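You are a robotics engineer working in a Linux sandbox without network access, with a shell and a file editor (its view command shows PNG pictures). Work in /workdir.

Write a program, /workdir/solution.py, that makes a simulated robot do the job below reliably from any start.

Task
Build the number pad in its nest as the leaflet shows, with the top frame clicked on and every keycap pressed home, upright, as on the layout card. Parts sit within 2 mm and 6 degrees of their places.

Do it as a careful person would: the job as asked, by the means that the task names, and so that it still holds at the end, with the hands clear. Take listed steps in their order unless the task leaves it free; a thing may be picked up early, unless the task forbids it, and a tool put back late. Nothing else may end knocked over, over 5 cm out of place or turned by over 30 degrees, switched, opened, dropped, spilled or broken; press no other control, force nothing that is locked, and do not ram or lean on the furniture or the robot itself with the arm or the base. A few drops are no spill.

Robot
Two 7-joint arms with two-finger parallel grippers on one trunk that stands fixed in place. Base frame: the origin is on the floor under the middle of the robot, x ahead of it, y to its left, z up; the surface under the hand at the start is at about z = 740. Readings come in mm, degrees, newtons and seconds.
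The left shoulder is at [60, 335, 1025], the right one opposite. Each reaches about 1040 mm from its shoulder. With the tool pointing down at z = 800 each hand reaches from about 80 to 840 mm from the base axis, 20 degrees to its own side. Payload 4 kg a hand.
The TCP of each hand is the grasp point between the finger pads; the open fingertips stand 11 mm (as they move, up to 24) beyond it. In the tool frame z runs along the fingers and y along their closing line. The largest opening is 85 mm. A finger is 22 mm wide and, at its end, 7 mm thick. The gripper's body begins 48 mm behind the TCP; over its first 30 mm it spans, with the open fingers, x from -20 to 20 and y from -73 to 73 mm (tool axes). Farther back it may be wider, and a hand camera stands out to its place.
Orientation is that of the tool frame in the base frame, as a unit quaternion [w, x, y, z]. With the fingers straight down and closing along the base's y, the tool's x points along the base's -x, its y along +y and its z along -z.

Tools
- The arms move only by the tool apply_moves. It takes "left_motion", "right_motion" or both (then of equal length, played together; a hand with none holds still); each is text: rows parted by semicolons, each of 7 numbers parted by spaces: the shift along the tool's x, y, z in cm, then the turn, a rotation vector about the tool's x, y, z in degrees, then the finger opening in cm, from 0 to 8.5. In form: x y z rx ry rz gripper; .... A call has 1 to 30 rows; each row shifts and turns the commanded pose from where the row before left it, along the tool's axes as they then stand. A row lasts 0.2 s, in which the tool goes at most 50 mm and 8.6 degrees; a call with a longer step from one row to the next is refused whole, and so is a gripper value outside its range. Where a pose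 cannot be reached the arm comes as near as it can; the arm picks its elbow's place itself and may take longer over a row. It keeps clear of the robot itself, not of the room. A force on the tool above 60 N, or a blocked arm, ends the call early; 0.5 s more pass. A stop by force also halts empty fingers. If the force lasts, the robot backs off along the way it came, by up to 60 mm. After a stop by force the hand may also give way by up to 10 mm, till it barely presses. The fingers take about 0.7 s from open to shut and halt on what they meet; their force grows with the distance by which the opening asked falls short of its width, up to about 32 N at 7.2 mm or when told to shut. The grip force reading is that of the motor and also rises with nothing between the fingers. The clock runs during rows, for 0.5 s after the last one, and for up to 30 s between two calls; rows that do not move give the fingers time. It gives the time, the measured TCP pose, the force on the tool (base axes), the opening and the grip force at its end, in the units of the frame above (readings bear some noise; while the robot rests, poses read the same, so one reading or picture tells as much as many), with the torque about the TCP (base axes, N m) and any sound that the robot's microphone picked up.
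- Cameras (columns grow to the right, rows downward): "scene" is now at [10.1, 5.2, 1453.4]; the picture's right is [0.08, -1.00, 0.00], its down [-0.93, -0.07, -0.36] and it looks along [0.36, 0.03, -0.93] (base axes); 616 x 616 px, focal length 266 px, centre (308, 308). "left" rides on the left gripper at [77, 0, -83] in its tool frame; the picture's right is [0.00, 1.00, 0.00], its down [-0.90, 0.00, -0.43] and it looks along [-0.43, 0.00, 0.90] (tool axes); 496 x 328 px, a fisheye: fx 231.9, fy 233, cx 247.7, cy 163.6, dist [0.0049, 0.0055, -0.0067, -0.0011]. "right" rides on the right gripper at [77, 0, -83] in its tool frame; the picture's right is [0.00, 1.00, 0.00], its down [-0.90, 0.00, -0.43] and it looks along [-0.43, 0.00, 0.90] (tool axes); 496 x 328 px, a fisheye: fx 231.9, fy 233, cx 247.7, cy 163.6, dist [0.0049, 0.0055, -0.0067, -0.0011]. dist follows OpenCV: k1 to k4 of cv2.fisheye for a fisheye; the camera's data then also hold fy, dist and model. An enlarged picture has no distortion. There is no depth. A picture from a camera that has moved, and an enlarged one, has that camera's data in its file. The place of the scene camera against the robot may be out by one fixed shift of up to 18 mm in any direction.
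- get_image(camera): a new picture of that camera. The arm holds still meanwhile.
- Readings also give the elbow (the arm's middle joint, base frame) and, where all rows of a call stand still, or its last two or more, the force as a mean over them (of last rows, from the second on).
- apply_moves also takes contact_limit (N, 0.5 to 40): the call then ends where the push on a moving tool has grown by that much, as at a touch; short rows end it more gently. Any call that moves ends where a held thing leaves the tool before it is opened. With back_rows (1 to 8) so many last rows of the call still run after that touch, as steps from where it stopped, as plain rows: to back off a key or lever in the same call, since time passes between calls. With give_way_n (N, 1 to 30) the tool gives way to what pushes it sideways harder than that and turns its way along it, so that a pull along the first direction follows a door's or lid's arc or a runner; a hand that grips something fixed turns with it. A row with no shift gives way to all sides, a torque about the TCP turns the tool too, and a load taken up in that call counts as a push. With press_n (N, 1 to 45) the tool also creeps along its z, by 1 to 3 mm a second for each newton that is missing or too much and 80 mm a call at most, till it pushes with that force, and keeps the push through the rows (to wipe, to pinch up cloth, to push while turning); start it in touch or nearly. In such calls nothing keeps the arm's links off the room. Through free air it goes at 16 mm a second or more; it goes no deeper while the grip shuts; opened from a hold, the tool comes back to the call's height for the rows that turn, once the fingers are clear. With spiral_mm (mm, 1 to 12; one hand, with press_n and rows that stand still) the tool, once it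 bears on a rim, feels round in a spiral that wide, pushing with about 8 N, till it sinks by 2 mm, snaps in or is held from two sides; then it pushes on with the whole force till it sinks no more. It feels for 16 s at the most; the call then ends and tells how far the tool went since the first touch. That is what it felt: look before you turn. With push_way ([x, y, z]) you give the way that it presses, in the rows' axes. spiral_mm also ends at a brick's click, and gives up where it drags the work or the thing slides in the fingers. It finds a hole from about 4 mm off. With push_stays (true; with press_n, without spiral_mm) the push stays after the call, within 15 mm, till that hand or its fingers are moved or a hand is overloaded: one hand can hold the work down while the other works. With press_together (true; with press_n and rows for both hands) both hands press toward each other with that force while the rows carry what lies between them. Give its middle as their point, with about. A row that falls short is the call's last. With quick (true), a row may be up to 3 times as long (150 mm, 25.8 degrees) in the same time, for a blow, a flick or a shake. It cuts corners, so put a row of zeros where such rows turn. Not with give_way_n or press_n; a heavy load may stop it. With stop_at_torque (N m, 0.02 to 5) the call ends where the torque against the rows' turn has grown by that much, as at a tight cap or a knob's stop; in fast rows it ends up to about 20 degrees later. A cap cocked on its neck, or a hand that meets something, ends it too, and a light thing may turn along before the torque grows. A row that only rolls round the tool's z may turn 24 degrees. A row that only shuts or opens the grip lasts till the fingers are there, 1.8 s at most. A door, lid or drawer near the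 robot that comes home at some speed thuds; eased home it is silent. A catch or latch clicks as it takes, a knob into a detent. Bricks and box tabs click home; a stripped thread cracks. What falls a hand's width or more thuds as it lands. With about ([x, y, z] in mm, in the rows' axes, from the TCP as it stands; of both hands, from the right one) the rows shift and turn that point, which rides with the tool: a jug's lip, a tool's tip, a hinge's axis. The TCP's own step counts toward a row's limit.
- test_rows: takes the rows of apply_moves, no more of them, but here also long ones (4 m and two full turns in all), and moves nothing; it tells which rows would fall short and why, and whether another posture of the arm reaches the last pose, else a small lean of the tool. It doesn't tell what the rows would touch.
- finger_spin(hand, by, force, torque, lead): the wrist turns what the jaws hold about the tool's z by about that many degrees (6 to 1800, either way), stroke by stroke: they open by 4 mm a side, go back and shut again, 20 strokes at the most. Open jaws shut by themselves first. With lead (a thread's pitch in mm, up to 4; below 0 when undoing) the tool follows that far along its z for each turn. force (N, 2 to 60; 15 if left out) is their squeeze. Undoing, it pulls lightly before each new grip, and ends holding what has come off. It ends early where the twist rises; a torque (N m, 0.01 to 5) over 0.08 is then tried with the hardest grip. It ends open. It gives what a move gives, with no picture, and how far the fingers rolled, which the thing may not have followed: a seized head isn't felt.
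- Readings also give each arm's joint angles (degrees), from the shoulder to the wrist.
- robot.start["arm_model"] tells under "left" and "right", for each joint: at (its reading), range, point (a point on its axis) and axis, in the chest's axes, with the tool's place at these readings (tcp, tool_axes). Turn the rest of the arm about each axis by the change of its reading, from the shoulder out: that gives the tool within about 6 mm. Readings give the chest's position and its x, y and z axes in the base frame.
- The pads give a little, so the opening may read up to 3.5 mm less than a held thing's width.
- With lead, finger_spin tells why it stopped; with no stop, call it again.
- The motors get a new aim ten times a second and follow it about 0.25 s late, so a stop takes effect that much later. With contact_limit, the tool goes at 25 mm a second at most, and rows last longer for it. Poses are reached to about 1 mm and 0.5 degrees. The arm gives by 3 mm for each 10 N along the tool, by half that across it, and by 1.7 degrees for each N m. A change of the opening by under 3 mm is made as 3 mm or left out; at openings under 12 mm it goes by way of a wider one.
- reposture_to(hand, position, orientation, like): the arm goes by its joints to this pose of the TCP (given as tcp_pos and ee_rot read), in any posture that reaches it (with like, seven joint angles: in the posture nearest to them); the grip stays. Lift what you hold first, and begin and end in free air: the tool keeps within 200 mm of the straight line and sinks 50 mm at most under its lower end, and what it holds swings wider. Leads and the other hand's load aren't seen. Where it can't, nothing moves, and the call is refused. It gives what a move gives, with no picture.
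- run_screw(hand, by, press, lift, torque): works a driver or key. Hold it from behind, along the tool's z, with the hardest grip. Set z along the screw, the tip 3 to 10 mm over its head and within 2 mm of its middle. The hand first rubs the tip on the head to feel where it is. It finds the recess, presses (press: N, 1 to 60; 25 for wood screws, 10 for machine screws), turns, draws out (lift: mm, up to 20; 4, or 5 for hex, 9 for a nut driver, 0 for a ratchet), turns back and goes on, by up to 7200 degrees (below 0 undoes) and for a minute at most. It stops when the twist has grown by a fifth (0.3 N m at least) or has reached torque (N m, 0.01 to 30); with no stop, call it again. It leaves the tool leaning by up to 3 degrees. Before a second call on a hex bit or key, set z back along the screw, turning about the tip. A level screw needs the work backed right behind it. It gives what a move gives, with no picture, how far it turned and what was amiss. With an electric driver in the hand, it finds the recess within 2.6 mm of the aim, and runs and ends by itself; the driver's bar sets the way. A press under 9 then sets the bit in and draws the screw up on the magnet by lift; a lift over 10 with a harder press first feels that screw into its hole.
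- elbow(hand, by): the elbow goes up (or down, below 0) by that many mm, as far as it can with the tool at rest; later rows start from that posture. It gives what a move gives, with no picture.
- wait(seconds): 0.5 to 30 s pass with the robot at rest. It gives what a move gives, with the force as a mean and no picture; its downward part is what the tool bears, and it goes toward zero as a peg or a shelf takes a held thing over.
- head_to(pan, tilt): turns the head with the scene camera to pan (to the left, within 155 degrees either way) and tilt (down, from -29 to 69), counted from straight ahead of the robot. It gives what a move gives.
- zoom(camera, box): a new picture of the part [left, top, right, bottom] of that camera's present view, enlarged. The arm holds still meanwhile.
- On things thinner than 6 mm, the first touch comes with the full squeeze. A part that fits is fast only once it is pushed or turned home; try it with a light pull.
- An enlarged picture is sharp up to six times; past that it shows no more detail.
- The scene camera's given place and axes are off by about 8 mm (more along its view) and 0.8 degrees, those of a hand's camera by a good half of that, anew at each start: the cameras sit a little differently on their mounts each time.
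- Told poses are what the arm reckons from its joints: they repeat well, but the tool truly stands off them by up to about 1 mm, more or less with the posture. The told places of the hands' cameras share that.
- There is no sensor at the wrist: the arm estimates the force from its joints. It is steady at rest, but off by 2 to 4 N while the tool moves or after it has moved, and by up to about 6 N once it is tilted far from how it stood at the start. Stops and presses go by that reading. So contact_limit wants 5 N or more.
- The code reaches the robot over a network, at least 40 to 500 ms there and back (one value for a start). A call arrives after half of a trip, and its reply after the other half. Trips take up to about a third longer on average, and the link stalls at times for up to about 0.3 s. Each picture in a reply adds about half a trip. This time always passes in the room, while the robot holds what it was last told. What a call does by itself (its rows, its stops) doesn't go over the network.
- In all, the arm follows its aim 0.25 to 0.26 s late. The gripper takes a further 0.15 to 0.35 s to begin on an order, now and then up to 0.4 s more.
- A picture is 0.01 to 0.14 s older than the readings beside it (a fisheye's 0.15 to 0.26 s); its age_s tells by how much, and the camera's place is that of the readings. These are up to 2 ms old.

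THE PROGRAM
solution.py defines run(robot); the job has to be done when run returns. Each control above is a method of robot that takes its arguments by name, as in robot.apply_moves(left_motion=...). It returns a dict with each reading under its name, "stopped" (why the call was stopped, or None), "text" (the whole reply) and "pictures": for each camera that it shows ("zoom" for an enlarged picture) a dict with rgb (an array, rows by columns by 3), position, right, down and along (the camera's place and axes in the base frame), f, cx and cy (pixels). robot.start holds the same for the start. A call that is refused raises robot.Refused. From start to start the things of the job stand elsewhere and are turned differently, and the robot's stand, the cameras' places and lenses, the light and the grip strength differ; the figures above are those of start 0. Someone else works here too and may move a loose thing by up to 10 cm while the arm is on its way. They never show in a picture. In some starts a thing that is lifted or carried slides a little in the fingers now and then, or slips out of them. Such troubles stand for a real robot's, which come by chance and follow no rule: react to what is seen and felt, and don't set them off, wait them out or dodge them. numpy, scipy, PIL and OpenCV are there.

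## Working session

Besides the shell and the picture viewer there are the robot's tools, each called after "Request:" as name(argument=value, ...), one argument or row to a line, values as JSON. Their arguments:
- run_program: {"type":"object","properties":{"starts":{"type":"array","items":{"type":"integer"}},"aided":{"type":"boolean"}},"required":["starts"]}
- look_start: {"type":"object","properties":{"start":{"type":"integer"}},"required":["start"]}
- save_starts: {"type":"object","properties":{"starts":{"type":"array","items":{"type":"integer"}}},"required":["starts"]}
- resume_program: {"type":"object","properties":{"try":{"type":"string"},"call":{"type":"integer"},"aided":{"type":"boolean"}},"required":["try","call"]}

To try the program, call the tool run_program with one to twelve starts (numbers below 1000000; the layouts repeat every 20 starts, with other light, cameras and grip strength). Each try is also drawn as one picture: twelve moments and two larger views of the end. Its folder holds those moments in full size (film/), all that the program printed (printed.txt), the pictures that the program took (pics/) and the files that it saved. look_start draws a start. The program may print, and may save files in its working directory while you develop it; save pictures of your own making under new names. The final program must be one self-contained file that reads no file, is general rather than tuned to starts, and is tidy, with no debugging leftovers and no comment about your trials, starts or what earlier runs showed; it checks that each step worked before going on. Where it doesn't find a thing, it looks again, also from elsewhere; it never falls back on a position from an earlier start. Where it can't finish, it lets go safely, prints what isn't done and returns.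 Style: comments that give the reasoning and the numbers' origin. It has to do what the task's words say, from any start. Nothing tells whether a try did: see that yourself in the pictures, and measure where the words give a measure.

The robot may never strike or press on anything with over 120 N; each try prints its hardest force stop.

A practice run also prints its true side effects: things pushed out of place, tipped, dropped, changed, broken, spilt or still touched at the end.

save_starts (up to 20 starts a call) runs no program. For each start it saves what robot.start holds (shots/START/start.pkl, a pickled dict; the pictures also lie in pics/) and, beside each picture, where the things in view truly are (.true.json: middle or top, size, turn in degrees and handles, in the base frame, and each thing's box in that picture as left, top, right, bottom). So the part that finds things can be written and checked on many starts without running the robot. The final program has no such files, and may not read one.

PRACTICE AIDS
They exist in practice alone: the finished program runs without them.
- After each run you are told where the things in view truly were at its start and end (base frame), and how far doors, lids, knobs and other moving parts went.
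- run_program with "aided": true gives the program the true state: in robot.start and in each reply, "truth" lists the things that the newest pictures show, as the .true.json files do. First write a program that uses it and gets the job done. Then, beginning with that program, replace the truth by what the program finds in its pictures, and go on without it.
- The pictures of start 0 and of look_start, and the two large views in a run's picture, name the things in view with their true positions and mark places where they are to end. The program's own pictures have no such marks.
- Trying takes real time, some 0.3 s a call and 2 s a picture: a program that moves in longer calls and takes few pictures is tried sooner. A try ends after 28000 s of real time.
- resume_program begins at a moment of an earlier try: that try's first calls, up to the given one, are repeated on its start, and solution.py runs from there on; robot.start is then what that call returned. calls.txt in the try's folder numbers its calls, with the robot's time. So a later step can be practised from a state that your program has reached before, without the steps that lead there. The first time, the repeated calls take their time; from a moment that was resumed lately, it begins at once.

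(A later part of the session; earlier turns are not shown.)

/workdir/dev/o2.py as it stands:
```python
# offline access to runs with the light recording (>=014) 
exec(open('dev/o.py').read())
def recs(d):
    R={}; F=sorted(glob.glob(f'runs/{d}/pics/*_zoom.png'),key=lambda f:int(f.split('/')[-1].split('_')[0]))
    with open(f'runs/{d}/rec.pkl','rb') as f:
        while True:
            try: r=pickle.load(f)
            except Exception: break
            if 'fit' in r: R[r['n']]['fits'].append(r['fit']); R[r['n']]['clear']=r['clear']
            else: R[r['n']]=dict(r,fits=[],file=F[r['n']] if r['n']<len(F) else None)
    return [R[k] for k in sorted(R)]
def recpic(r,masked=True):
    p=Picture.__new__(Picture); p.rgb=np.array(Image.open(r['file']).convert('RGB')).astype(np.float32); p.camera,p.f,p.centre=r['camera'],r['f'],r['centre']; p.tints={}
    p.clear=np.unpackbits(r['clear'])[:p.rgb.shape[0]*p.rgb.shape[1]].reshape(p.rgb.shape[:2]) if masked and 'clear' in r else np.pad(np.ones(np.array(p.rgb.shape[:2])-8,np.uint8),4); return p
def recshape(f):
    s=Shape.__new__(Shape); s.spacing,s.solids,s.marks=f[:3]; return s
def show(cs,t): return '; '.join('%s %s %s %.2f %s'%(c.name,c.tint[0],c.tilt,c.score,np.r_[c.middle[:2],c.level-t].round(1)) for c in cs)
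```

```bash
cd /workdir; cat src/60_mat.py; sed -n 1,330p src/70_job.py
```

```text
# ----------------------------------------------------------------------- mat

class Mat:
    """A plan of the work mat from one scene picture: how far it reaches, where it is bare,
    and what has changed since the `first` plan."""

    HALF, STEP = 600, 4.0

    def __init__(self, picture, nest, first=None):
        self.centre, self.first = nest[:3, 3], first or self
        grid = picture.grid(pose(self.centre), self.HALF, self.STEP)
        self.rgb = sample(cv2.GaussianBlur(picture.rgb, (0, 0), 1.2), grid)
        self.changes = (np.abs(np.log((self.rgb + 25) / (self.first.rgb + 25))).max(2) > 0.15).astype(np.uint8)
        self.ticks = np.arange(-self.HALF, self.HALF + 1, self.STEP)
        # Round the nest the mat's colour is the commonest. Its sheen shifts red more than blue
        # against green; shadows keep its hue, but so does the far darker floor.
        near = np.abs(self.ticks) < 180
        colour = np.log(self.rgb + 5) @ [[1, 0, 0], [-1, 1, -1], [0, 0, 1]]
        bare = (np.abs(colour - np.median(colour[near][:, near], (0, 1))) < [0.3, 0.7, 0.17]).all(2).astype(np.uint8)
        _, patches, stats, _ = cv2.connectedComponentsWithStats(cv2.morphologyEx(bare, cv2.MORPH_OPEN, np.ones((3, 3))))
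        bare = (patches == 1 + stats[1:, cv2.CC_STAT_AREA].argmax()).astype(np.uint8)
        # Closing by 44 mm wipes out the keycaps, which are tracked one by one.
        bare = cv2.morphologyEx(bare, cv2.MORPH_CLOSE, cv2.getStructuringElement(cv2.MORPH_ELLIPSE, (11, 11)))
        outline = max(cv2.findContours(bare, cv2.RETR_EXTERNAL, cv2.CHAIN_APPROX_SIMPLE)[0], key=cv2.contourArea)
        self.area = cv2.fillPoly(np.zeros_like(bare), [outline], 1)
        self.room = self.STEP * cv2.distanceTransform(np.pad(bare, 1), cv2.DIST_L2, 5)[1:-1, 1:-1]
        # What cuts into the mat behind the nest is the leaflet and the layout card.
        cards = cv2.dilate(1 - self.area, np.ones((3, 3))) * np.outer(self.ticks > 80, np.abs(self.ticks) < 400)
        self.cards = self.STEP * cv2.distanceTransform(cards, cv2.DIST_L2, 5)

    def cell(self, point):
        cell = np.round((point[:2] - self.centre[:2] + self.HALF) / self.STEP).astype(int)
        return tuple(np.clip(cell, 0, len(self.area) - 1))

    def holds(self, point):
        """Whether the point lies on the mat or on something that lies on it. The cards stand outside."""
        return bool(self.area[self.cell(point)])

    def room_at(self, point):
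        """Distance to the mat's edge or to the nearest thing larger than a keycap."""
        return self.room[self.cell(point)]

    def depth_in_cards(self, point):
        """How far the point lies behind a card's face, which leans back by 28 degrees."""
        return self.cards[self.cell(point - [0.5 * (point[2] - self.centre[2]), 0, 0])]

    def changed_at(self, point):
        """Whether anything has changed within 20 mm, by which a raised thing shifts in the plan."""
        i, j = self.cell(point)
        return self.changes[max(i - 5, 0):i + 6, max(j - 5, 0):j + 6].sum() > 5

    def newcomers(self):
        """Offsets from the nest of cap-sized changes beyond the mat, nearest first."""
        _, _, stats, middles = cv2.connectedComponentsWithStats(self.changes * (1 - self.area))
        offsets = [self.STEP * middle[::-1] - self.HALF for (_, _, width, height, area), middle in zip(stats, middles)
                   if area > 8 and max(width, height) < 14]
        return sorted(offsets, key=np.linalg.norm)

    def free_spot(self, caps):
        """A bare place near the nest, with room for a leaning hand."""
        points = self.centre + np.stack([*np.meshgrid(self.ticks, self.ticks, indexing='ij'), 0 * self.room], -1)
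        room = np.min([self.room] + [np.linalg.norm((points - cap.middle)[..., :2], axis=2) - 10 for cap in caps], 0)
        # Both arms work best some 450 mm straight ahead.
        merit = np.minimum(room, 55) - 0.04 * np.linalg.norm(points[..., :2] - [450, 0], axis=2)
        return points[np.unravel_index(merit.argmax(), merit.shape)]


# ----------------------------------------------------------------------- job

# A cap squirts out of a grip under 2.5 mm deep. At this depth its stem is 2.5 mm into the hole
# when the fingertips reach the seated caps.
CAP_GRIP_DEPTH = 4.0
DOUBTFUL, CLEAR = 0.5, 0.68      # scores above which a cap's pose is likely, and sure
# Widths between the pads: an upright cap near its top, any cap across its skirt, its stem,
# and the most for a cap that lies anyhow.
NEAR_TOP, SKIRT, STEM, ANYHOW = 16.2, 17.9, 7.9, 24.0

# Where the gripper's body begins, and the camera's housing, in the tool's frame.
HAND_CORNERS = np.vstack([rectangle(40, 132, -48), rectangle(40, 40, -70, 77)])

# A way to take a keycap: the fingertips' frame, the width between them, and by how many degrees
# to turn it up before it is set down at the free spot. With None for that, it goes to its hole.
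Grasp = namedtuple('Grasp', 'tips width turn_up')
# A planned grasp: the arm, the tool's pose at the grip, the width, and the cap's pose when let go.
Transfer = namedtuple('Transfer', 'arm grasp width release')


class Job:

    def __init__(self, robot):
        self.robot = robot
        self.arms = [Arm(robot, 'left'), Arm(robot, 'right')]
        self.scene = Camera(robot, 'scene', robot.start['pictures']['scene'])
        self.nest = self.mat = self.spot = None
        self.loose = []          # loose keycaps as last seen
        self.snags = []          # transfers that have failed since the last good grip
        self.brought = None      # the key that was last carried toward its hole
        self.done = []           # names of the layers and keys that are in place

    def use(self, arm):
        """Only one arm is over the work at a time."""
        for other in self.arms:
            if other is not arm:
                other.park()
        return arm

    def clear_hands(self):
        self.use(None)

    def overview(self, point, radius):
        self.clear_hands()
        return self.scene.look(point, radius)

    def scene_views(self, offsets, radius):
        """Places at these offsets from the nest, each with its picture by the scene camera."""
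        for x, y in offsets:
            place = self.nest[:3, 3] + [x, y, 0]
            yield place, self.overview(place, radius)

    def hand_views(self, offsets, radius, yaws=(0,)):
        """The same by a hand camera, from high enough to take the place in and to clear the cards."""
        for (x, y), yaw in product(offsets, yaws):
            place = self.nest[:3, 3] + [x, y, 0]
            arm = self.arms[int(place[1] < 0)]
            hover = flat(*place, arm.sign * yaw) @ pose((-radius / 3, 0, 40 + radius)) @ DOWN
            if self.use(arm).effort([hover]) < np.inf:
                arm.travel(hover, grip=85, still=2)
                yield place, arm.look(place, radius)

    def attempt(self, what, step, tries):
        """Repeat `step` till it reports success, letting go and backing off after each mishap."""
        for _ in range(tries):
            try:
                if step():
                    return
            except Mishap as mishap:
                print('%s: %s' % (what, mishap))
                self.let_go()
        raise Mishap('gave up on ' + what)

    def let_go(self):
        for arm in self.arms:
            if arm.holding:
                # Whatever may still be between the fingers is set down first.
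                arm.lower(raised(arm.tool, arm.table + tip_reach(arm.opening) + 2 - arm.tool[2, 3]))
                arm.set_grip(arm.opening + 10)
            arm.rise()

    # The nest

    def find_nest(self):
        """Place the nest by the scene camera, good to some 30 mm; turn the head if it doesn't show."""
        for pan in (None, 0, 35, -35):
            if pan is not None:
                self.robot.head_to(pan=pan, tilt=58)
                self.scene = Camera(self.robot, 'scene', self.robot.get_image(camera='scene')['pictures']['scene'])
            middle = flat(480, 0, TABLE_Z)
            picture = self.overview(middle[:3, 3], 380)
            score, self.nest = search(picture, NEST, [middle @ flat(0, 0, 0, a) for a in range(-90, 90, 4)], 300, 3)[0]
            if score > 0.55:
                return True
        return False

    def calibrate(self, arm):
        """Measure the hand camera's misplacement and the nest's pose together.

        The misplacement turns with the hand while the nest doesn't, so three views tell them
        apart, all but their heights. A touch on the case's floor settles those.
        """
        views, nest = [], self.nest
        for yaw in (0, 90, 180):
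            self.use(arm).travel(flat(*nest[:2, 3], TABLE_Z + 120, arm.sign * yaw) @ pose((15, 0, 0)) @ DOWN,
                                 grip=85, still=2)
            picture = arm.look(nest[:3, 3], 130)
            guesses = [search(picture, NEST, [nest @ flat(0, 0, dz, a) for a in (-4, -2, 0, 2, 4)], 45, 1.5)[0]
                       for dz in (-12, -6, 0, 6, 12)]
            seen, agreement = fit(picture, NEST, max(guesses, key=lambda guess: guess[0])[1],
                                  [10, 10, 10, 2, 2, 3], (5, 2, 1, 0.6))
            if agreement < 0.7:
                raise Mishap('the nest is not clear in the hand camera')
            # The gold contacts mark the keypad's top.
            seen = max((seen @ flat(0, 0, 0, a) for a in (0, 180)), key=lambda T: search(picture, CONTACTS, [T], 2, 0.4)[0][0])
            views.append((arm.tool, arm.tool @ np.linalg.inv(arm.tool @ arm.camera.error) @ seen))
            arm.camera.error, nest = self.solve_views(views, TABLE_Z)
        floor = tool_at(flat(*nest[:2, 3], TABLE_Z + FLOOR, arm.sign * 90), 0)
        arm.go(raised(floor, 25), grip=0)
        if not arm.move(raised(floor, -25), row_mm=3, contact_limit=6):
            raise Mishap('the floor of the case was not felt')
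        arm.camera.error, arm.nest = self.solve_views(views, arm.tool[2, 3] - tip_reach(0) - FLOOR)
        self.nest = arm.nest
        arm.rise()
        return True

    @staticmethod
    def solve_views(views, table):
        """The camera's error and the nest's pose that make (tool, nest as seen) pairs agree."""
        corners, first = rectangle(140, 120, PLATE), views[0][1]

        def nest(x):
            return flat(*first[:2, 3] + x[6:8], table, yaw_of(first) + x[8])

        def misses(x):
            seen = [apply(tool @ nudge(x[:6]) @ np.linalg.inv(tool) @ T, corners) for tool, T in views]
            # Told poses are good to about 0.7 mm, the camera's place to 5 mm and 0.5 degrees.
            return np.r_[np.ravel(seen - apply(nest(x), corners)) / 0.7, x[:6] / [5, 5, 5, 0.5, 0.5, 0.5]]

        x = least_squares(misses, np.zeros(9)).x
        return nudge(x[:6]), nest(x)

    def calibrate_scene(self):
        """Set the scene camera right by the nest that the hands have measured."""
        picture = self.overview(self.nest[:3, 3], 130)
        seen = search(picture, NEST, [self.nest @ flat(0, 0, 0, a) for a in (-2, 0, 2)], 45, 2)[0][1]
        seen, agreement = fit(picture, NEST, seen, [30, 30, 20, 0.6, 0.6, 2], (8, 4, 2, 1.5, 1))
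        if agreement < 0.7:
            raise Mishap('the nest is not clear in the scene camera')
        self.scene.error = self.nest @ np.linalg.inv(seen) @ self.scene.error
        return True

    # The three layers

    @staticmethod
    def fit_layer(picture, layer, *how):
        """As `fit`. The two sheets have one outline, so the colour of the face has to agree too."""
        T, agreement = fit(picture, layer.shape, *how)
        face = picture.grid(T, 25, 2)
        face = picture.shows(layer.colour, face)[sample(picture.clear, face) > 0] if layer.colour else [1]
        return T, agreement * (np.sum(face) > 0.3 * len(face))

    def find_layer(self, layer):
        """Look on the left, where the parts rest stands, then in the nest, then farther round."""
        tiles = [(-30, 260), (0, 0), (0, -260), (-200, 260), (-200, 0)]
        for place, picture in chain(self.scene_views(tiles, 210), self.hand_views(tiles[:3], 170)):
            middle = raised(pose(place), PEDESTAL)
            found = search(picture, layer.shape, [middle @ flat(0, 0, 0, a) for a in range(0, 360, 4)], 180, 1.5)
            # The other sheet may match better, so the best few different places are tried.
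            for k, (_, T) in enumerate(found[:12]):
                if all(apart(T, other) > 20 for _, other in found[:k]):
                    T, agreement = self.fit_layer(picture, layer, T, [3, 3, 3, 0, 0, 4], (2.5, 1.5))
                    if agreement > 0.55:
                        return T
        raise Mishap('not found')

    def view_layer(self, arm, layer, T):
        """The layer's pose near T, by the hand camera."""
        picture = arm.look(T[:3, 3], 75)
        fits = []
        # It lies flat, or with its far end caught on the pins and its near end on the floor or the wall.
        for lift, pitch in ((0, 0), (6, -7), (9, -4)):
            guesses = [T @ flat(0, 0, lift, a) @ nudge([0, 0, 0, 0, pitch, 0]) for a in range(-12, 13, 3)]
            guess = search(picture, layer.shape, guesses, 22, 1)[0][1]
            fits.append(self.fit_layer(picture, layer, guess, [3, 3, 3, 3, 5, 3], (4, 2, 1, 0.6)))
        T, agreement = max(fits, key=lambda result: result[1])
        if agreement < 0.55:
            raise Mishap('not where it was')
        return T

    def layer_grasp(self, arm, layer, T, half_turn):
        """Fingers at the middle of the long sides, where the case's walls leave gaps for them."""
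        height = T[2, 3] + layer.tips
        if apart(T, arm.nest) < 10:
            T, height = arm.nest, max(height, arm.table + layer.seat + 0.5)
        return tool_at(flat(*T[:2, 3], height, yaw_of(T) + half_turn), layer.width)

    def lay(self, layer):
        """One attempt to bring a layer from wherever it lies into the case."""
        T = self.find_layer(layer)
        efforts = {}
        for arm in self.arms:
            for half_turn in (0, 180):
                grasp = self.layer_grasp(arm, layer, T, half_turn)
                target = self.layer_grasp(arm, layer, raised(arm.nest, layer.seat), half_turn)
                efforts[arm, half_turn] = arm.effort([arm.above(grasp), grasp, arm.above(grasp), arm.above(target)])
        arm, half_turn = min(efforts, key=efforts.get)
        if efforts[arm, half_turn] == np.inf:
            raise Mishap('out of reach')
        for _ in range(4):
            self.use(arm).travel(arm.above(self.layer_grasp(arm, layer, T, half_turn)), grip=layer.width + 12, still=2)
            T = self.view_layer(arm, layer, T)
            # In the case no corner stands more than 2.5 mm off; one on a wall or pin is 6 mm up.
            off = apply(np.linalg.inv(raised(arm.nest, layer.seat)) @ T, layer.body) - layer.body
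            if np.abs(off).max() < 3:
                return layer is not TOP_FRAME or self.press(arm, pose((0, 0, FRAME_TOP)), (32, 42))
            held = self.pick_layer(arm, layer, T, half_turn)
            self.place_layer(arm, layer, held)
            T = raised(arm.nest, layer.seat)
        return False

    def pick_layer(self, arm, layer, T, half_turn):
        """Returns the layer's pose in the tool's frame."""
        grasp = self.layer_grasp(arm, layer, T, half_turn)
        arm.go(raised(grasp, 14))
        if arm.lower(grasp, row_mm=4) > 2:
            raise Mishap('the fingers met something')
        arm.set_grip(layer.width - layer.squeeze, holding=True)
        return np.linalg.inv(arm.tool) @ T

    def place_layer(self, arm, layer, held):
        """The rubber sheet may squash to any opening asked, so only the camera tells whether it is held."""
        # It is carried low, just over the pins and the other parts, so that a slip does little.
        hover = raised(arm.nest, PINS + 10) @ np.linalg.inv(held)
        arm.go(raised(arm.aim, max(0, hover[2, 3] - arm.aim[2, 3])), row_mm=15)
        for _ in range(3):
            arm.go(hover, still=2)
            picture = arm.look(arm.nest[:3, 3] + [0, 0, PINS], 85)
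            expected = arm.tool @ held
            guesses = [expected @ nudge([0, 0, 0, 0, pitch, 0]) for pitch in (0, -5, 5)]
            gripped = layer._replace(shape=layer.shape.narrowed((arm.opening + 0.3) / layer.width))
            T, agreement = self.fit_layer(picture, gripped, search(picture, gripped.shape, guesses, 10, 0.8)[0][1],
                                          [4, 3, 3, 2, 6, 3], (3, 1.5, 0.8, 0.6), expected, arm.tool[:3, :3])
            if agreement < 0.5:
                print('the %s: not seen in the fingers' % layer.name)
                break
            held = np.linalg.inv(arm.tool) @ T
            picture.hide(apply(T, layer.body * [1.04, 1.06, 1]))
            nest = self.refit_nest(arm, picture, NEST)
            arm.go(raised(nest, PINS + 2) @ np.linalg.inv(held), still=1)
            # Down till the fingertips are all but on the floor, or the frame on the walls.
            goal = raised(nest, layer.seat + 1) @ np.linalg.inv(held)
            goal = raised(goal, max(0, nest[2, 3] + FLOOR + 0.5 + tip_reach(layer.width) - goal[2, 3]))
            if arm.lower(goal, row_mm=2) < 2.5:
                break
        arm.set_grip(layer.width + 9)
        arm.rise()

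    @staticmethod
    def refit_nest(arm, picture, shape):
        """The nest as reckoned in this posture, which may differ from others by a millimetre."""
        nest, agreement = fit(picture, shape, arm.nest, [1.0, 1.0, 0.3, 0.15, 0.15, 0.4], (1.8, 0.9, 0.5))
        return nest if agreement > 0.4 else arm.nest

    def press(self, arm, place, forces):
        """Press with shut fingers on that place of the nest; returns whether a snap was heard."""
        top = arm.nest @ place
        yaw = yaw_of(top) + 90 * round((yaw_of(arm.tool @ DOWN) - yaw_of(top)) / 90)
        start = tool_at(flat(*top[:3, 3], yaw), 0)
        if arm.grip > 0:
            arm.set_grip(0)
        for force in forces:
            arm.go(raised(start, 4))
            before = len(arm.heard)
            arm.move(still=10, press_n=force)
            snapped = 'snap' in arm.heard[before:]
            arm.move(raised(start, 20))
            if snapped:
                break
        arm.rise()
        return snapped

    # Finding the keycaps

    def seated(self):
        return tuple(name for name in KEYS if name in self.done)

    def on_pad(self, point):
        return (np.abs(apply(np.linalg.inv(self.nest), point))[:2] < [53, 34]).all()

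    def cap_at(self, picture, table, tint, pixel):
        """What the blob at this pixel is as a cap, judged by what it would lie on."""
        if self.on_pad(picture.onto(pixel, table + FRAME_TOP + 10)):
            cap = identify_cap(picture, tint, pixel, table + FRAME_TOP, 6)
        elif self.mat.room_at(picture.onto(pixel, table + 10)) > 8:
            cap = identify_cap(picture, tint, pixel, table, 0)
            return cap if cap.score > DOUBTFUL else cap._replace(name=None, tilt=None)
        else:
            cap = identify_cap(picture, tint, pixel, table + 6, 6)
            # The lowest level but the table, in a hole of the carrier, is 4 mm up.
            if cap.level < table + 2:
                cap = identify_cap(picture, tint, pixel, table, 0)
        return cap if cap.score > CLEAR else cap._replace(name=None, tilt=None)

    def caps_in(self, picture, nest, place, radius, tints=tuple(INK_TINTS)):
        """The loose caps round that place, best first."""
        for corners in BOLT_TABS + [apply(self.seat(np.eye(4), name), CAP_BODY * [1.15, 1.15, 1]) for name in self.seated()]:
            picture.hide(apply(nest, corners))
        caps, table = [], nest[2, 3]
        for tint in tints:
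            for pixel, strength in blobs(picture, np.r_[place[:2], table], radius, tint):
                # The cards beyond the mat show drawings of caps, and the nest has glints; those never change.
                point = picture.onto(pixel, table + 10)
                on_mat, changed = self.mat.holds(point), self.mat.changed_at(point)
                if on_mat or changed:
                    cap = self.cap_at(picture, table, tint, pixel)
                    if cap.tilt is not None or on_mat and strength > 0.45 and (changed or self.mat.room_at(point) > 14):
                        caps.append(cap)
        return distinct(caps)

    def note(self, caps):
        """Take newly seen caps into the list of loose ones, in place of older accounts."""
        self.loose = caps + [old for old in self.loose if not any(old.rivals(cap) for cap in caps)]

    def forget(self, cap):
        self.loose = [other for other in self.loose if other.distance(cap.middle) > 14]

    def candidate(self, name):
```

```bash
cd /workdir; sed -n 331,670p src/70_job.py; cat build.sh; cat dev/hooks.py
```

```text
        """The cap to move next for that key: one in the way on the pad, its own, or else a
        tipped one of its colour, which shows no name."""
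        def failures(cap):
            return sum(cap.distance(snag.grasp[:3, 3]) < 20 for snag in self.snags)

        caps = [cap for cap in self.loose if cap.name or failures(cap) < 6]
        choice = ([cap for cap in caps if self.on_pad(cap.middle)] or [cap for cap in caps if cap.name == name]
                  or [cap for cap in caps if not cap.name and cap.tint == CAP_TINTS[name]])
        return max(choice, key=lambda cap: cap.score - 0.1 * failures(cap), default=None)

    def survey(self):
        """Look for the caps that aren't in yet: on the mat tile by tile, beyond it where something
        has changed, and then with the hands, which see behind things."""
        wanted = [name for name in KEYS if name not in self.done]
        self.mat = Mat(self.overview(self.nest[:3, 3], Mat.HALF), self.nest, self.mat and self.mat.first)
        tiles = [(x, y) for y in (110, -130, -370) for x in (-110, 110)]
        stages = [(self.scene_views(tiles, 130), 170), (self.scene_views([(-110, 350), (110, 350)], 130), 170),
                  (self.scene_views(self.mat.newcomers()[:5], 130), 40),
                  (self.hand_views([(0, 0)], 90, (0, 90, 180)), 90), (self.hand_views(tiles, 150), 150)]
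        self.loose = []
        for views, radius in stages:
            for place, picture in views:
                self.loose = distinct(self.loose + self.caps_in(picture, self.nest, place, radius))
                if set(wanted) <= {cap.name for cap in self.loose}:
                    return
            # Enough of each colour, and the next one among them?
            if Counter(cap.tint for cap in self.loose) >= Counter(CAP_TINTS[name] for name in wanted) and self.candidate(wanted[0]):
                return

    def view_cap(self, arm, cap):
        """The cap at that place as the hand camera shows it."""
        self.forget(cap)
        seen = self.caps_in(arm.look(cap.middle, 52), arm.nest, cap.middle, 48, (cap.tint,))
        seen = [other for other in seen if other.distance(cap.middle) < 28]
        if not seen:
            raise Mishap('not where it was')
        self.note(seen)
        return min(seen, key=lambda other: other.distance(cap.middle))

    # Moving the keycaps

    def grasps(self, cap):
        """Lists of ways to take this cap, the better lists first."""
        yaw = np.degrees(np.arctan2(-cap.pose[0, 1], cap.pose[1, 1]))
        quarters = (0, 90, 180, 270)

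        def grasps(height, yaws, width, turn_up=0, leans=(0,)):
            return [Grasp(flat(*cap.middle[:2], cap.level + height, yaw + a) @ nudge([0, 0, 0, 0, lean, 0]), width, turn_up)
                    for a, lean in product(yaws, leans)]

        # When all else fails it is taken deep and carried to the free spot, to drop into some rest.
        anyhow = grasps(5, range(0, 360, 45), ANYHOW)
        if cap.tilt is None:
            return [anyhow]
        if cap.tilt == UPRIGHT:
            # The shallow grip for the hole needs a sure level, which only the table gives.
            # Beyond the upright hand's reach the hand leans, and brings the cap nearer first.
            sure = cap.name and cap.level < self.nest[2, 3] + 2
            return [grasps(CAP_HEIGHT - CAP_GRIP_DEPTH, quarters, NEAR_TOP, None) if sure else [],
                    *(grasps(11.5, quarters, NEAR_TOP + 0.5, 0, {-lean, lean}) for lean in (0, 12, 24)), anyhow]
        # A tipped cap is taken across the axis it tips about, just above the carrier's height, and
        # set down one resting pose further up. That leans the hand by 48 degrees, camera uppermost.
        # Where that can't be done, the cap is first brought to the free spot as it lies.
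        at_spot = self.spot is not None and cap.distance(self.spot) < 15
        if cap.tilt != ON_TOP:
            return [grasps(11.5, [180], SKIRT, LEANING if cap.tilt == LEANING else ON_SIDE - LEANING),
                    [] if at_spot else grasps(11.5, (0, 180), SKIRT, 0, (0, -15, 15)), anyhow]
        # From its top onto its side takes another 30 degrees at the grip, and so the free spot's room.
        return [grasps(7.5, quarters, SKIRT, 78, [-30]) if at_spot else grasps(12, quarters, STEM), [], anyhow]

    def risk(self, cap, arm, grasp, width):
        """What speaks against this grasp, in rows: things close by, and its own earlier failure."""
        outer = self.clear_of(width) / 2 + 4
        pads = apply(grasp, [(x, y, tip_reach(width)) for x in (-8, 8) for y in (-outer, outer)])
        cost = sum(2 * max(0, 8 - self.mat.room_at(pad)) for pad in pads)
        others = [other.middle for other in self.loose if not other.rivals(cap)]
        others += [apply(self.seat(self.nest, name), CAP_MIDDLE) for name in self.seated()]
        for other in others:
            cost += sum(10 * max(0, 18 - np.linalg.norm((other - pad)[:2])) for pad in pads if pad[2] < other[2] + 8)
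        hand = apply(grasp, HAND_CORNERS)
        cost += 40 * max(self.mat.depth_in_cards(corner) for corner in [*pads, *hand])
        cost += sum(max(0, 30 - self.mat.room_at(corner)) for corner in hand if corner[2] < self.nest[2, 3] + 60)
        for snag in self.snags:
            if apart(snag.grasp, grasp) < 20:
                cost += 100 * (snag.arm is arm) + 100 * (abs(snag.grasp[:3, 1] @ grasp[:3, 1]) > 0.9)
        return cost

    @staticmethod
    def clear_of(width):
        """The opening that leaves some 6 mm of play on each side of a cap."""
        return max(30, width + 12)

    def free_spot(self, arm, cap):
        """A bare place to set this cap down. It stays the same as long as it is free."""
        others = [other for other in self.loose if not other.rivals(cap)]
        if self.spot is None or self.mat.room_at(self.spot) < 35 or any(other.distance(self.spot) < 45 for other in others):
            self.spot = self.mat.free_spot(others)
        return np.r_[self.spot[:2], arm.table]

    def releases(self, arm, cap, grasp):
        """Poses in which this arm might let the cap go at the free spot."""
        spot = self.free_spot(arm, cap)
        # Turning up happens about the closing line, with the hand leaning back toward its shoulder.
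        way = spot - arm.shoulder
        for aside in (0, -45, 45):
            yaw = np.degrees(np.arctan2(way[1], way[0])) + aside + (180 if grasp.turn_up else 0)
            yield resting(spot, turn('z', yaw) @ turn('y', grasp.turn_up) @ turn('z', -yaw_of(grasp.tips)) @ cap.pose[:3, :3])

    def plan(self, cap):
        """The cheapest way to move this cap on."""
        best, cheapest = None, np.inf
        for rank, grasps in enumerate(self.grasps(cap)):
            for arm, way in product(self.arms, grasps):
                grasp = tool_at(way.tips, way.width)
                cost = 250 * rank + self.risk(cap, arm, grasp, way.width)
                if cost >= cheapest or cost + arm.effort([arm.above(grasp), grasp]) >= cheapest:
                    continue
                for release in [None] if way.turn_up is None else self.releases(arm, cap, way):
                    end = (self.seat(arm.nest, cap.name) if release is None else release) @ np.linalg.inv(cap.pose) @ grasp
                    total = cost + arm.effort([arm.above(grasp), grasp, arm.above(grasp), arm.above(end), end])
                    if total < cheapest:
                        best, cheapest = Transfer(arm, grasp, way.width, release), total
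        if best is None:
            for arm in self.arms:
                arm.reset_posture()
            raise Mishap('out of reach')
        return best

    @contextmanager
    def trying(self, transfer):
        """After a mishap the transfer counts against itself, and no cap's place is trusted."""
        try:
            yield
        except Mishap:
            self.snags.append(transfer)
            self.loose = []
            raise

    def approach(self, cap):
        """Hover over the cap till the plan made from there holds; returns the cap and the plan."""
        transfer = self.plan(cap)
        for look in range(4):
            with self.trying(transfer):
                arm = self.use(transfer.arm)
                arm.travel(arm.above(transfer.grasp), grip=self.clear_of(transfer.width), still=2)
                cap = self.view_cap(arm, cap)
            if cap.score < CLEAR and look == 0:
                # Glare can wipe out a legend; from another side it shows.
                self.snags.append(transfer)
            transfer = self.plan(cap)
            miss = np.abs(step_of(np.linalg.inv(arm.tool) @ arm.above(transfer.grasp)))
            if transfer.arm is arm and miss[:3].max() < 12 and miss[3:].max() < 20:
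                break
        return cap, transfer

    def pick_cap(self, cap, transfer):
        """Returns the cap's pose in the tool's frame."""
        arm = self.use(transfer.arm)
        arm.travel(raised(transfer.grasp, 18), grip=self.clear_of(transfer.width))
        short = arm.lower(transfer.grasp, row_mm=4)
        # A cap that lies anyhow is taken as deep as the things round it allow.
        if short > (11 if transfer.width == ANYHOW else 2):
            raise Mishap('the fingers met something')
        if short > 2:
            arm.move(raised(arm.aim, 0.7))
        self.forget(cap)
        # Some 8 N, from 2 mm short of its width. Out of a hard grip the tapered cap shoots far if it slips.
        for opening in np.arange(transfer.width - 2, 4, -3.1):
            arm.set_grip(opening, holding=True)
            if arm.squeezes:
                break
        held = np.linalg.inv(arm.tool) @ cap.pose
        held[1, 3] -= apply(held, CAP_MIDDLE)[1]      # the fingers centre it
        self.check_held(arm)
        arm.rise(row_mm=15)
        self.check_held(arm)
        return held

    @staticmethod
    def check_held(arm):
        if not arm.squeezes:
            arm.holding = False
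            raise Mishap('the cap is not in the fingers')

    def set_down(self, arm, cap, release, held):
        goal = raised(release, 0.3) @ np.linalg.inv(held)
        arm.travel(raised(goal, 10))
        self.check_held(arm)
        arm.lower(goal, row_mm=2)
        arm.set_grip(self.clear_of(arm.opening))
        arm.rise(row_mm=15)
        expected = cap._replace(pose=release)
        arm.travel(arm.above(tool_at(flat(*expected.middle, yaw_of(arm.tool @ DOWN)), 16)), still=2)
        self.view_cap(arm, expected)

    # The keys

    @staticmethod
    def seat(nest, name):
        return nest @ pose((*HOLES[name], KEY_TOP))

    def fit_key(self, name):
        """One step toward getting this key in: put it in, or else turn or move a cap."""
        # A cap that slipped over its hole may well have dropped into it.
        brought, self.brought = self.brought, None
        if brought == name and self.in_holes([name]):
            return self.press_key(name)
        if not self.candidate(name):
            self.survey()
        if not self.candidate(name):
            raise Mishap('not found')
        cap, transfer = self.approach(self.candidate(name))
        arm, release = transfer.arm, transfer.release
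        if release is None and cap.name != name:
            return False
        with self.trying(transfer):
            held = self.pick_cap(cap, transfer)
            self.snags = []
            if release is None:
                self.brought = name
                held = self.insert(arm, name, held)
                self.brought = None
                if held is None:
                    if not self.in_holes([name]):
                        raise Mishap('not in its hole')
                    return self.press_key(name)
                # It is held too deep or askew: set it down for a new grip.
                release = resting(self.free_spot(arm, cap), self.nest[:3, :3])
            self.set_down(arm, cap, release, held)
        return False

    def insert(self, arm, name, held):
        """Start the stem in its hole and let go; the cap drops the rest of the way.

        If it doesn't enter, the fingers keep it, and its pose in them is returned.
        """
        shape = cap_shape(CAP_TINTS[name], name)
        entry = FRAME_TOP + CAP_HEIGHT - KEY_TOP      # height over its seat at which the stem enters
        # The camera judges least well toward itself, so the later tries feel that way.
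        for aside in (0, 0.9, -0.9):
            arm.travel(raised(self.seat(arm.nest, name), entry + 8) @ np.linalg.inv(held), still=2)
            self.check_held(arm)
            expected = arm.tool @ held
            picture = arm.look(expected[:3, 3] - [0, 0, 8], 52)
            # Between the pads it can slide, and swing about the closing line.
            guesses = [arm.tool @ nudge([0, 0, 0, 0, pitch, 0]) @ held for pitch in (0, -7, 7, -14, 14)]
            guesses = [pose(expected[:3, 3], guess[:3, :3]) for guess in guesses]
            T, agreement = fit(picture, shape, search(picture, shape, guesses, 6, 0.3)[0][1],
                               [3, 1, 1, 1.5, 6, 2], (1.0, 0.5, 0.4), expected, arm.tool[:3, :3])
            if agreement < 0.4:
                break
            held = np.linalg.inv(arm.tool) @ T
            picture.hide(apply(T, CAP_CORNERS * [1.1, 1.1, 1]))
            nest = self.refit_nest(arm, picture, pad_shape(self.seated()))
            seated = self.seat(nest, name) @ np.linalg.inv(held) @ pose((aside, 0, 0))
            # The height over `seated` at which the fingertips are level with the neighbouring keys.
            level = nest[2, 3] + KEY_TOP - apply(seated, rectangle(20, 20, tip_reach(NEAR_TOP)))[:, 2].min()
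            if level > entry - 1.3:
                break
            arm.go(raised(seated, entry + 2), still=1)
            # Down till the stem is well in or the fingertips rest on the keys; a stop above both is the rim.
            if arm.lower(raised(seated, 2), row_mm=1.2) + 2 < (entry + max(level, 3)) / 2:
                self.check_held(arm)
                arm.move(raised(arm.aim, 0.7))
                arm.set_grip(25)
                arm.move(raised(arm.aim, 14), row_mm=8)
                return None
        return held

    def hand_over_pad(self, place, grip, turned=0):
        """Bring the nearer hand's fingertips to that place of the nest, square to the pad."""
        arm = self.use(min(self.arms, key=lambda arm: apart(arm.tool, self.nest)))
        yaw = wrap(yaw_of(arm.tool @ DOWN) - yaw_of(arm.nest) + turned - arm.sign * 135) + arm.sign * 135
        arm.travel(tool_at(arm.nest @ flat(*place, 90 * round(yaw / 90)), grip), grip=grip, still=2)
        return arm

    def in_holes(self, names, turned=0):
        """Which of these keys show their legend upright at their seat. A cap that stands on the
        frame is 6 mm higher, which shifts its legend by 3 mm in the slanted view."""
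        middle = np.mean([HOLES[name] for name in names], 0)
        # Shut fingers, ready to press, leave one key in view; open ones leave all.
        height, grip, radius = (30, 0, 37) if len(names) == 1 else (55, 85, 62)
        arm = self.hand_over_pad((*middle, KEY_TOP + height), grip, turned)
        picture = arm.look(apply(arm.nest, (*middle, KEY_TOP)), radius)
        return {name for name in names if legend_match(picture, self.seat(arm.nest, name), name, 1.75) > 0.75}

    def press_key(self, name):
        """Press a key home; it snaps at about 10 N."""
        arm = min(self.arms, key=lambda arm: apart(arm.tool, self.nest))
        if not self.press(arm, pose((*HOLES[name], KEY_TOP)), (16, 28)):
            print('key %s: pressed with 28 N, but no snap was heard' % name)
        return True

    def inspect(self):
        """Strike from the list of things done each key that isn't seen in its place."""
        if any('pop' in arm.heard for arm in self.arms):
            # Some key has come loose again, by too little to see.
            for name in self.in_holes(KEYS):
                self.press(self.hand_over_pad((*HOLES[name], KEY_TOP + 20), 0), pose((*HOLES[name], KEY_TOP)), (16,))
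        seen = self.in_holes(KEYS)
        if len(seen) < len(KEYS):
            seen |= self.in_holes(KEYS, turned=90)
        self.done = [name for name in self.done if name in seen or name not in KEYS]
        return True

    # The whole

    def build(self):
        self.attempt('the nest', self.find_nest, 1)
        for arm in reversed(self.arms):
            self.attempt('the %s camera' % arm.side, partial(self.calibrate, arm), 3)
        self.attempt('the scene camera', self.calibrate_scene, 3)
        for layer in LAYERS:
            self.attempt('the ' + layer.name, partial(self.lay, layer), 8)
            self.done.append(layer.name)
        for _ in range(3):
            for name in KEYS:
                if name not in self.done:
                    # Turning up takes as many as four steps for each tipped cap.
                    self.attempt('key ' + name, partial(self.fit_key, name), 24)
                    self.done.append(name)
            self.attempt('the last look', self.inspect, 3)
            if set(KEYS) <= set(self.done):
                return


def run(robot):
    job = Job(robot)
    for step in (job.build, job.let_go, job.clear_hands):
        try:
            step()
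        except (Mishap, robot.Refused) as problem:
            print('Stopped:', problem)
    missing = [name for name in [layer.name for layer in LAYERS] + KEYS if name not in job.done]
    print('Not done: ' + ', '.join(missing) if missing else 'The number pad is built.')
#!/bin/bash
cd /workdir; cat src/*.py > solution.py; [ "$1" = dev ] && cat dev/hooks.py $2 >> solution.py; python3 -m py_compile solution.py && wc -l solution.py


# ---- development only
import pickle, traceback, sys, time as _time
_log=open('log.txt','w'); _recf=open('rec.pkl','wb'); _state={'t':0,'n':0,'limit':1500}
def L(*a): _log.write('%6.1f '%_state['t']+' '.join(str(x) for x in a)+'\n'); _log.flush()
def REC(**k): pickle.dump(k,_recf); _recf.flush()
np.set_printoptions(precision=2,suppress=True,linewidth=200)
def _who(n=2):
    f=sys._getframe(n); names=[]
    while f and len(names)<3:
        if f.f_code.co_name not in('w','look','<listcomp>','<genexpr>','attempt','build','run','<module>'): names.append(f.f_code.co_name)
        f=f.f_back
    return '<'.join(names)
_print=print
def print(*a):
    L('PRINT',*a); _state['p']=_state.get('p',0)+1
    if _state['p']<9 or str(a[0])[:3] in('Not','The','Sto','Tra'): _print(re.sub(r'; the comm.*|stopped in row \d+ ','',' '.join(map(str,a))))
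def _hook():
    global fit
    mv=Arm.move
    def w(self,goal=None,grip=None,*a,**k):
        who=_who(); h=len(self.heard)
        if _state['t']>_state['limit']: raise RuntimeError('dev time limit')
        try: return mv(self,goal,grip,*a,**k)
        finally:
            _state['t']=self.readings['t']; T=self.tool
            L(' ',self.side[0],who,T[:3,3],'yaw %.0f'%yaw_of(T@DOWN),'' if goal is None else 'err %s'%(T-goal)[:3,3],'open %.1f/%.0fN'%(self.opening,self.readings[self.side+'_finger_force']),'F',np.array(self.readings[self.side+'_contact_force']).round(),'q',self.joints.round().astype(int),(self.readings['stopped'] or '').replace('the force on the tool changed by as much as was asked','TOUCH'),self.heard[h:])
    Arm.move=w
    lk=Camera.look
    def w(self,point,radius,carrier=np.eye(4)):
        p=lk(self,point,radius,carrier); p.n=_state['n']; _state['n']+=1; j=_state['job']
        REC(n=p.n,who=_who(),cam=self.name,camera=p.camera,f=p.f,centre=p.centre,tool=carrier,point=point,t=_state['t'],done=list(j.done),nest=[a.nest for a in j.arms],opening=[a.opening for a in j.arms]); L('PIC',p.n,self.name,_who()); return p
    Camera.look=w
    ft=fit
    def w(picture,shape,T,doubt,reaches=(2.0,1.0,.6),prior=None,axes=np.eye(3)):
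        R,a=ft(picture,shape,T,doubt,reaches,prior,axes); who=_who()
        if not who.startswith('identify'):
            P=T if prior is None else prior
            L('FIT',who.split('<')[0],'%.2f'%a,step_of(R),'d',np.r_[(R-P)[:3,3]@axes,rotvec(R[:3,:3]@P[:3,:3].T)@axes]); REC(n=picture.n,fit=(shape.spacing,shape.solids,shape.marks,R,P,a),clear=np.packbits(picture.clear))
        return R,a
    fit=w
    ci=Job.caps_in
    def w(self,picture,nest,*a,**k):
        t=_time.process_time(); r=ci(self,picture,nest,*a,**k); L('CAPS %.1fs'%(_time.process_time()-t),'; '.join('%s %s %s %.2f %s'%(c.name,c.tint[0],c.tilt,c.score,np.r_[c.middle[:2],c.level-nest[2,3]].round(1)) for c in r))
        for c in r: s=cap_shape(c.tint,c.name); REC(n=picture.n,fit=(s.spacing,s.solids,s.marks,c.pose,c.pose,c.score),clear=np.packbits(picture.clear))
        return r
    Job.caps_in=w
    for nm in('lay','fit_key','in_holes','press','insert','calibrate'):
        def mk(f,nm):
            def w(self,*a,**k):
                if nm in('lay','fit_key'): L('==',nm,getattr(a[0],'name',a[0]))
                r=f(self,*a,**k); L('RET',nm,r,step_of(a[0].camera.error) if nm=='calibrate' else ''); return r
            return w
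        setattr(Job,nm,mk(getattr(Job,nm),nm))
    ini=Job.__init__
    def w(self,robot): ini(self,robot); _state['job']=self
    Job.__init__=w
_hook(); _run=run
def run(robot):
    t0=_time.process_time()
    try: _run(robot)
    except Exception: print(traceback.format_exc()[-700:])
    finally: L('cpu',_time.process_time()-t0)
```

```bash
cd /workdir; ./build.sh dev; time python3 dev/a16.py 2>&1 | tail -30
```

```text
1553 solution.py
0 [410.  25.] r r l l l r r r r l r r(0>0,lean12,w16) spot [538.   1.] 4s [-24.  10.  -5. 104.   1.  66. 154.]
1 [393.  78.] l r l r r l r l r r r r spot None 3s 
2 [450. -93.] r r r l l r r r r r r r spot None 3s 
3 [510. -25.] r r l r r l r l r r r r spot None 3s 
4 [405.  72.] l r r r l l r r r r r r(0>0,lean12,w16) spot [309. -36.] 4s 
5 [560.  25.] l l r l l(0>0,lean12,w16) l r r r r r r spot [432. -35.] 4s 
6 [460. -75.] r r r l r l r r(0>0,lean12,w16) l l r r spot [388.  45.] 4s 
7 [510. -15.] l r r r r r r l r r r l spot None 3s 
8 [483. -36.] r(0>0,lean0,w16) r l r r r r r r r r r spot [363.  36.] 3s 
9 [460. -75.] r r l l r(0>0,lean12,w16) r r r r r r r spot [488.  97.] 4s 
10 [460.  25.] r r(180>179,lean0,w7) r r r r r r r l l r spot [328.  29.] 3s 
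11 [510.  75.] l l r r r r r r l r r r spot None 3s 
12 [510.  75.] r l l r r r l r r r r r spot None 3s 
13 [510. -25.] r r r r r r r l r r l r spot None 3s 
14 [438. -27.] r r l l r r r l r r r r spot None 4s 
15 [417. -27.] r r(0>0,lean12,w16) r l(48>0,lean0,w17) r(0>0,lean12,w16) l l r l r r r spot [529.  97.] 4s 
16 [411. -84.] l r(0>0,lean11,w16) l r(0>0,lean12,w16) r r r(97>48,lean0,w17) r r r r r spot [351.  92.] 4s 
17 [510.  75.] r r l l r l r r l l l l spot None 4s 
18 [ 460. -125.] r r r r r(97>48,lean0,w17) r r r r r r r(48>0,lean0,w17) spot [536.  -5.] 2s 
19 [432.  30.] r r l r r l r r r(97>47,lean0,w17) r r r(48>0,lean0,w17) spot [564.  -2.] 3s 
real	1m9.252s
user	1m9.252s
sys	0m0.119s
```

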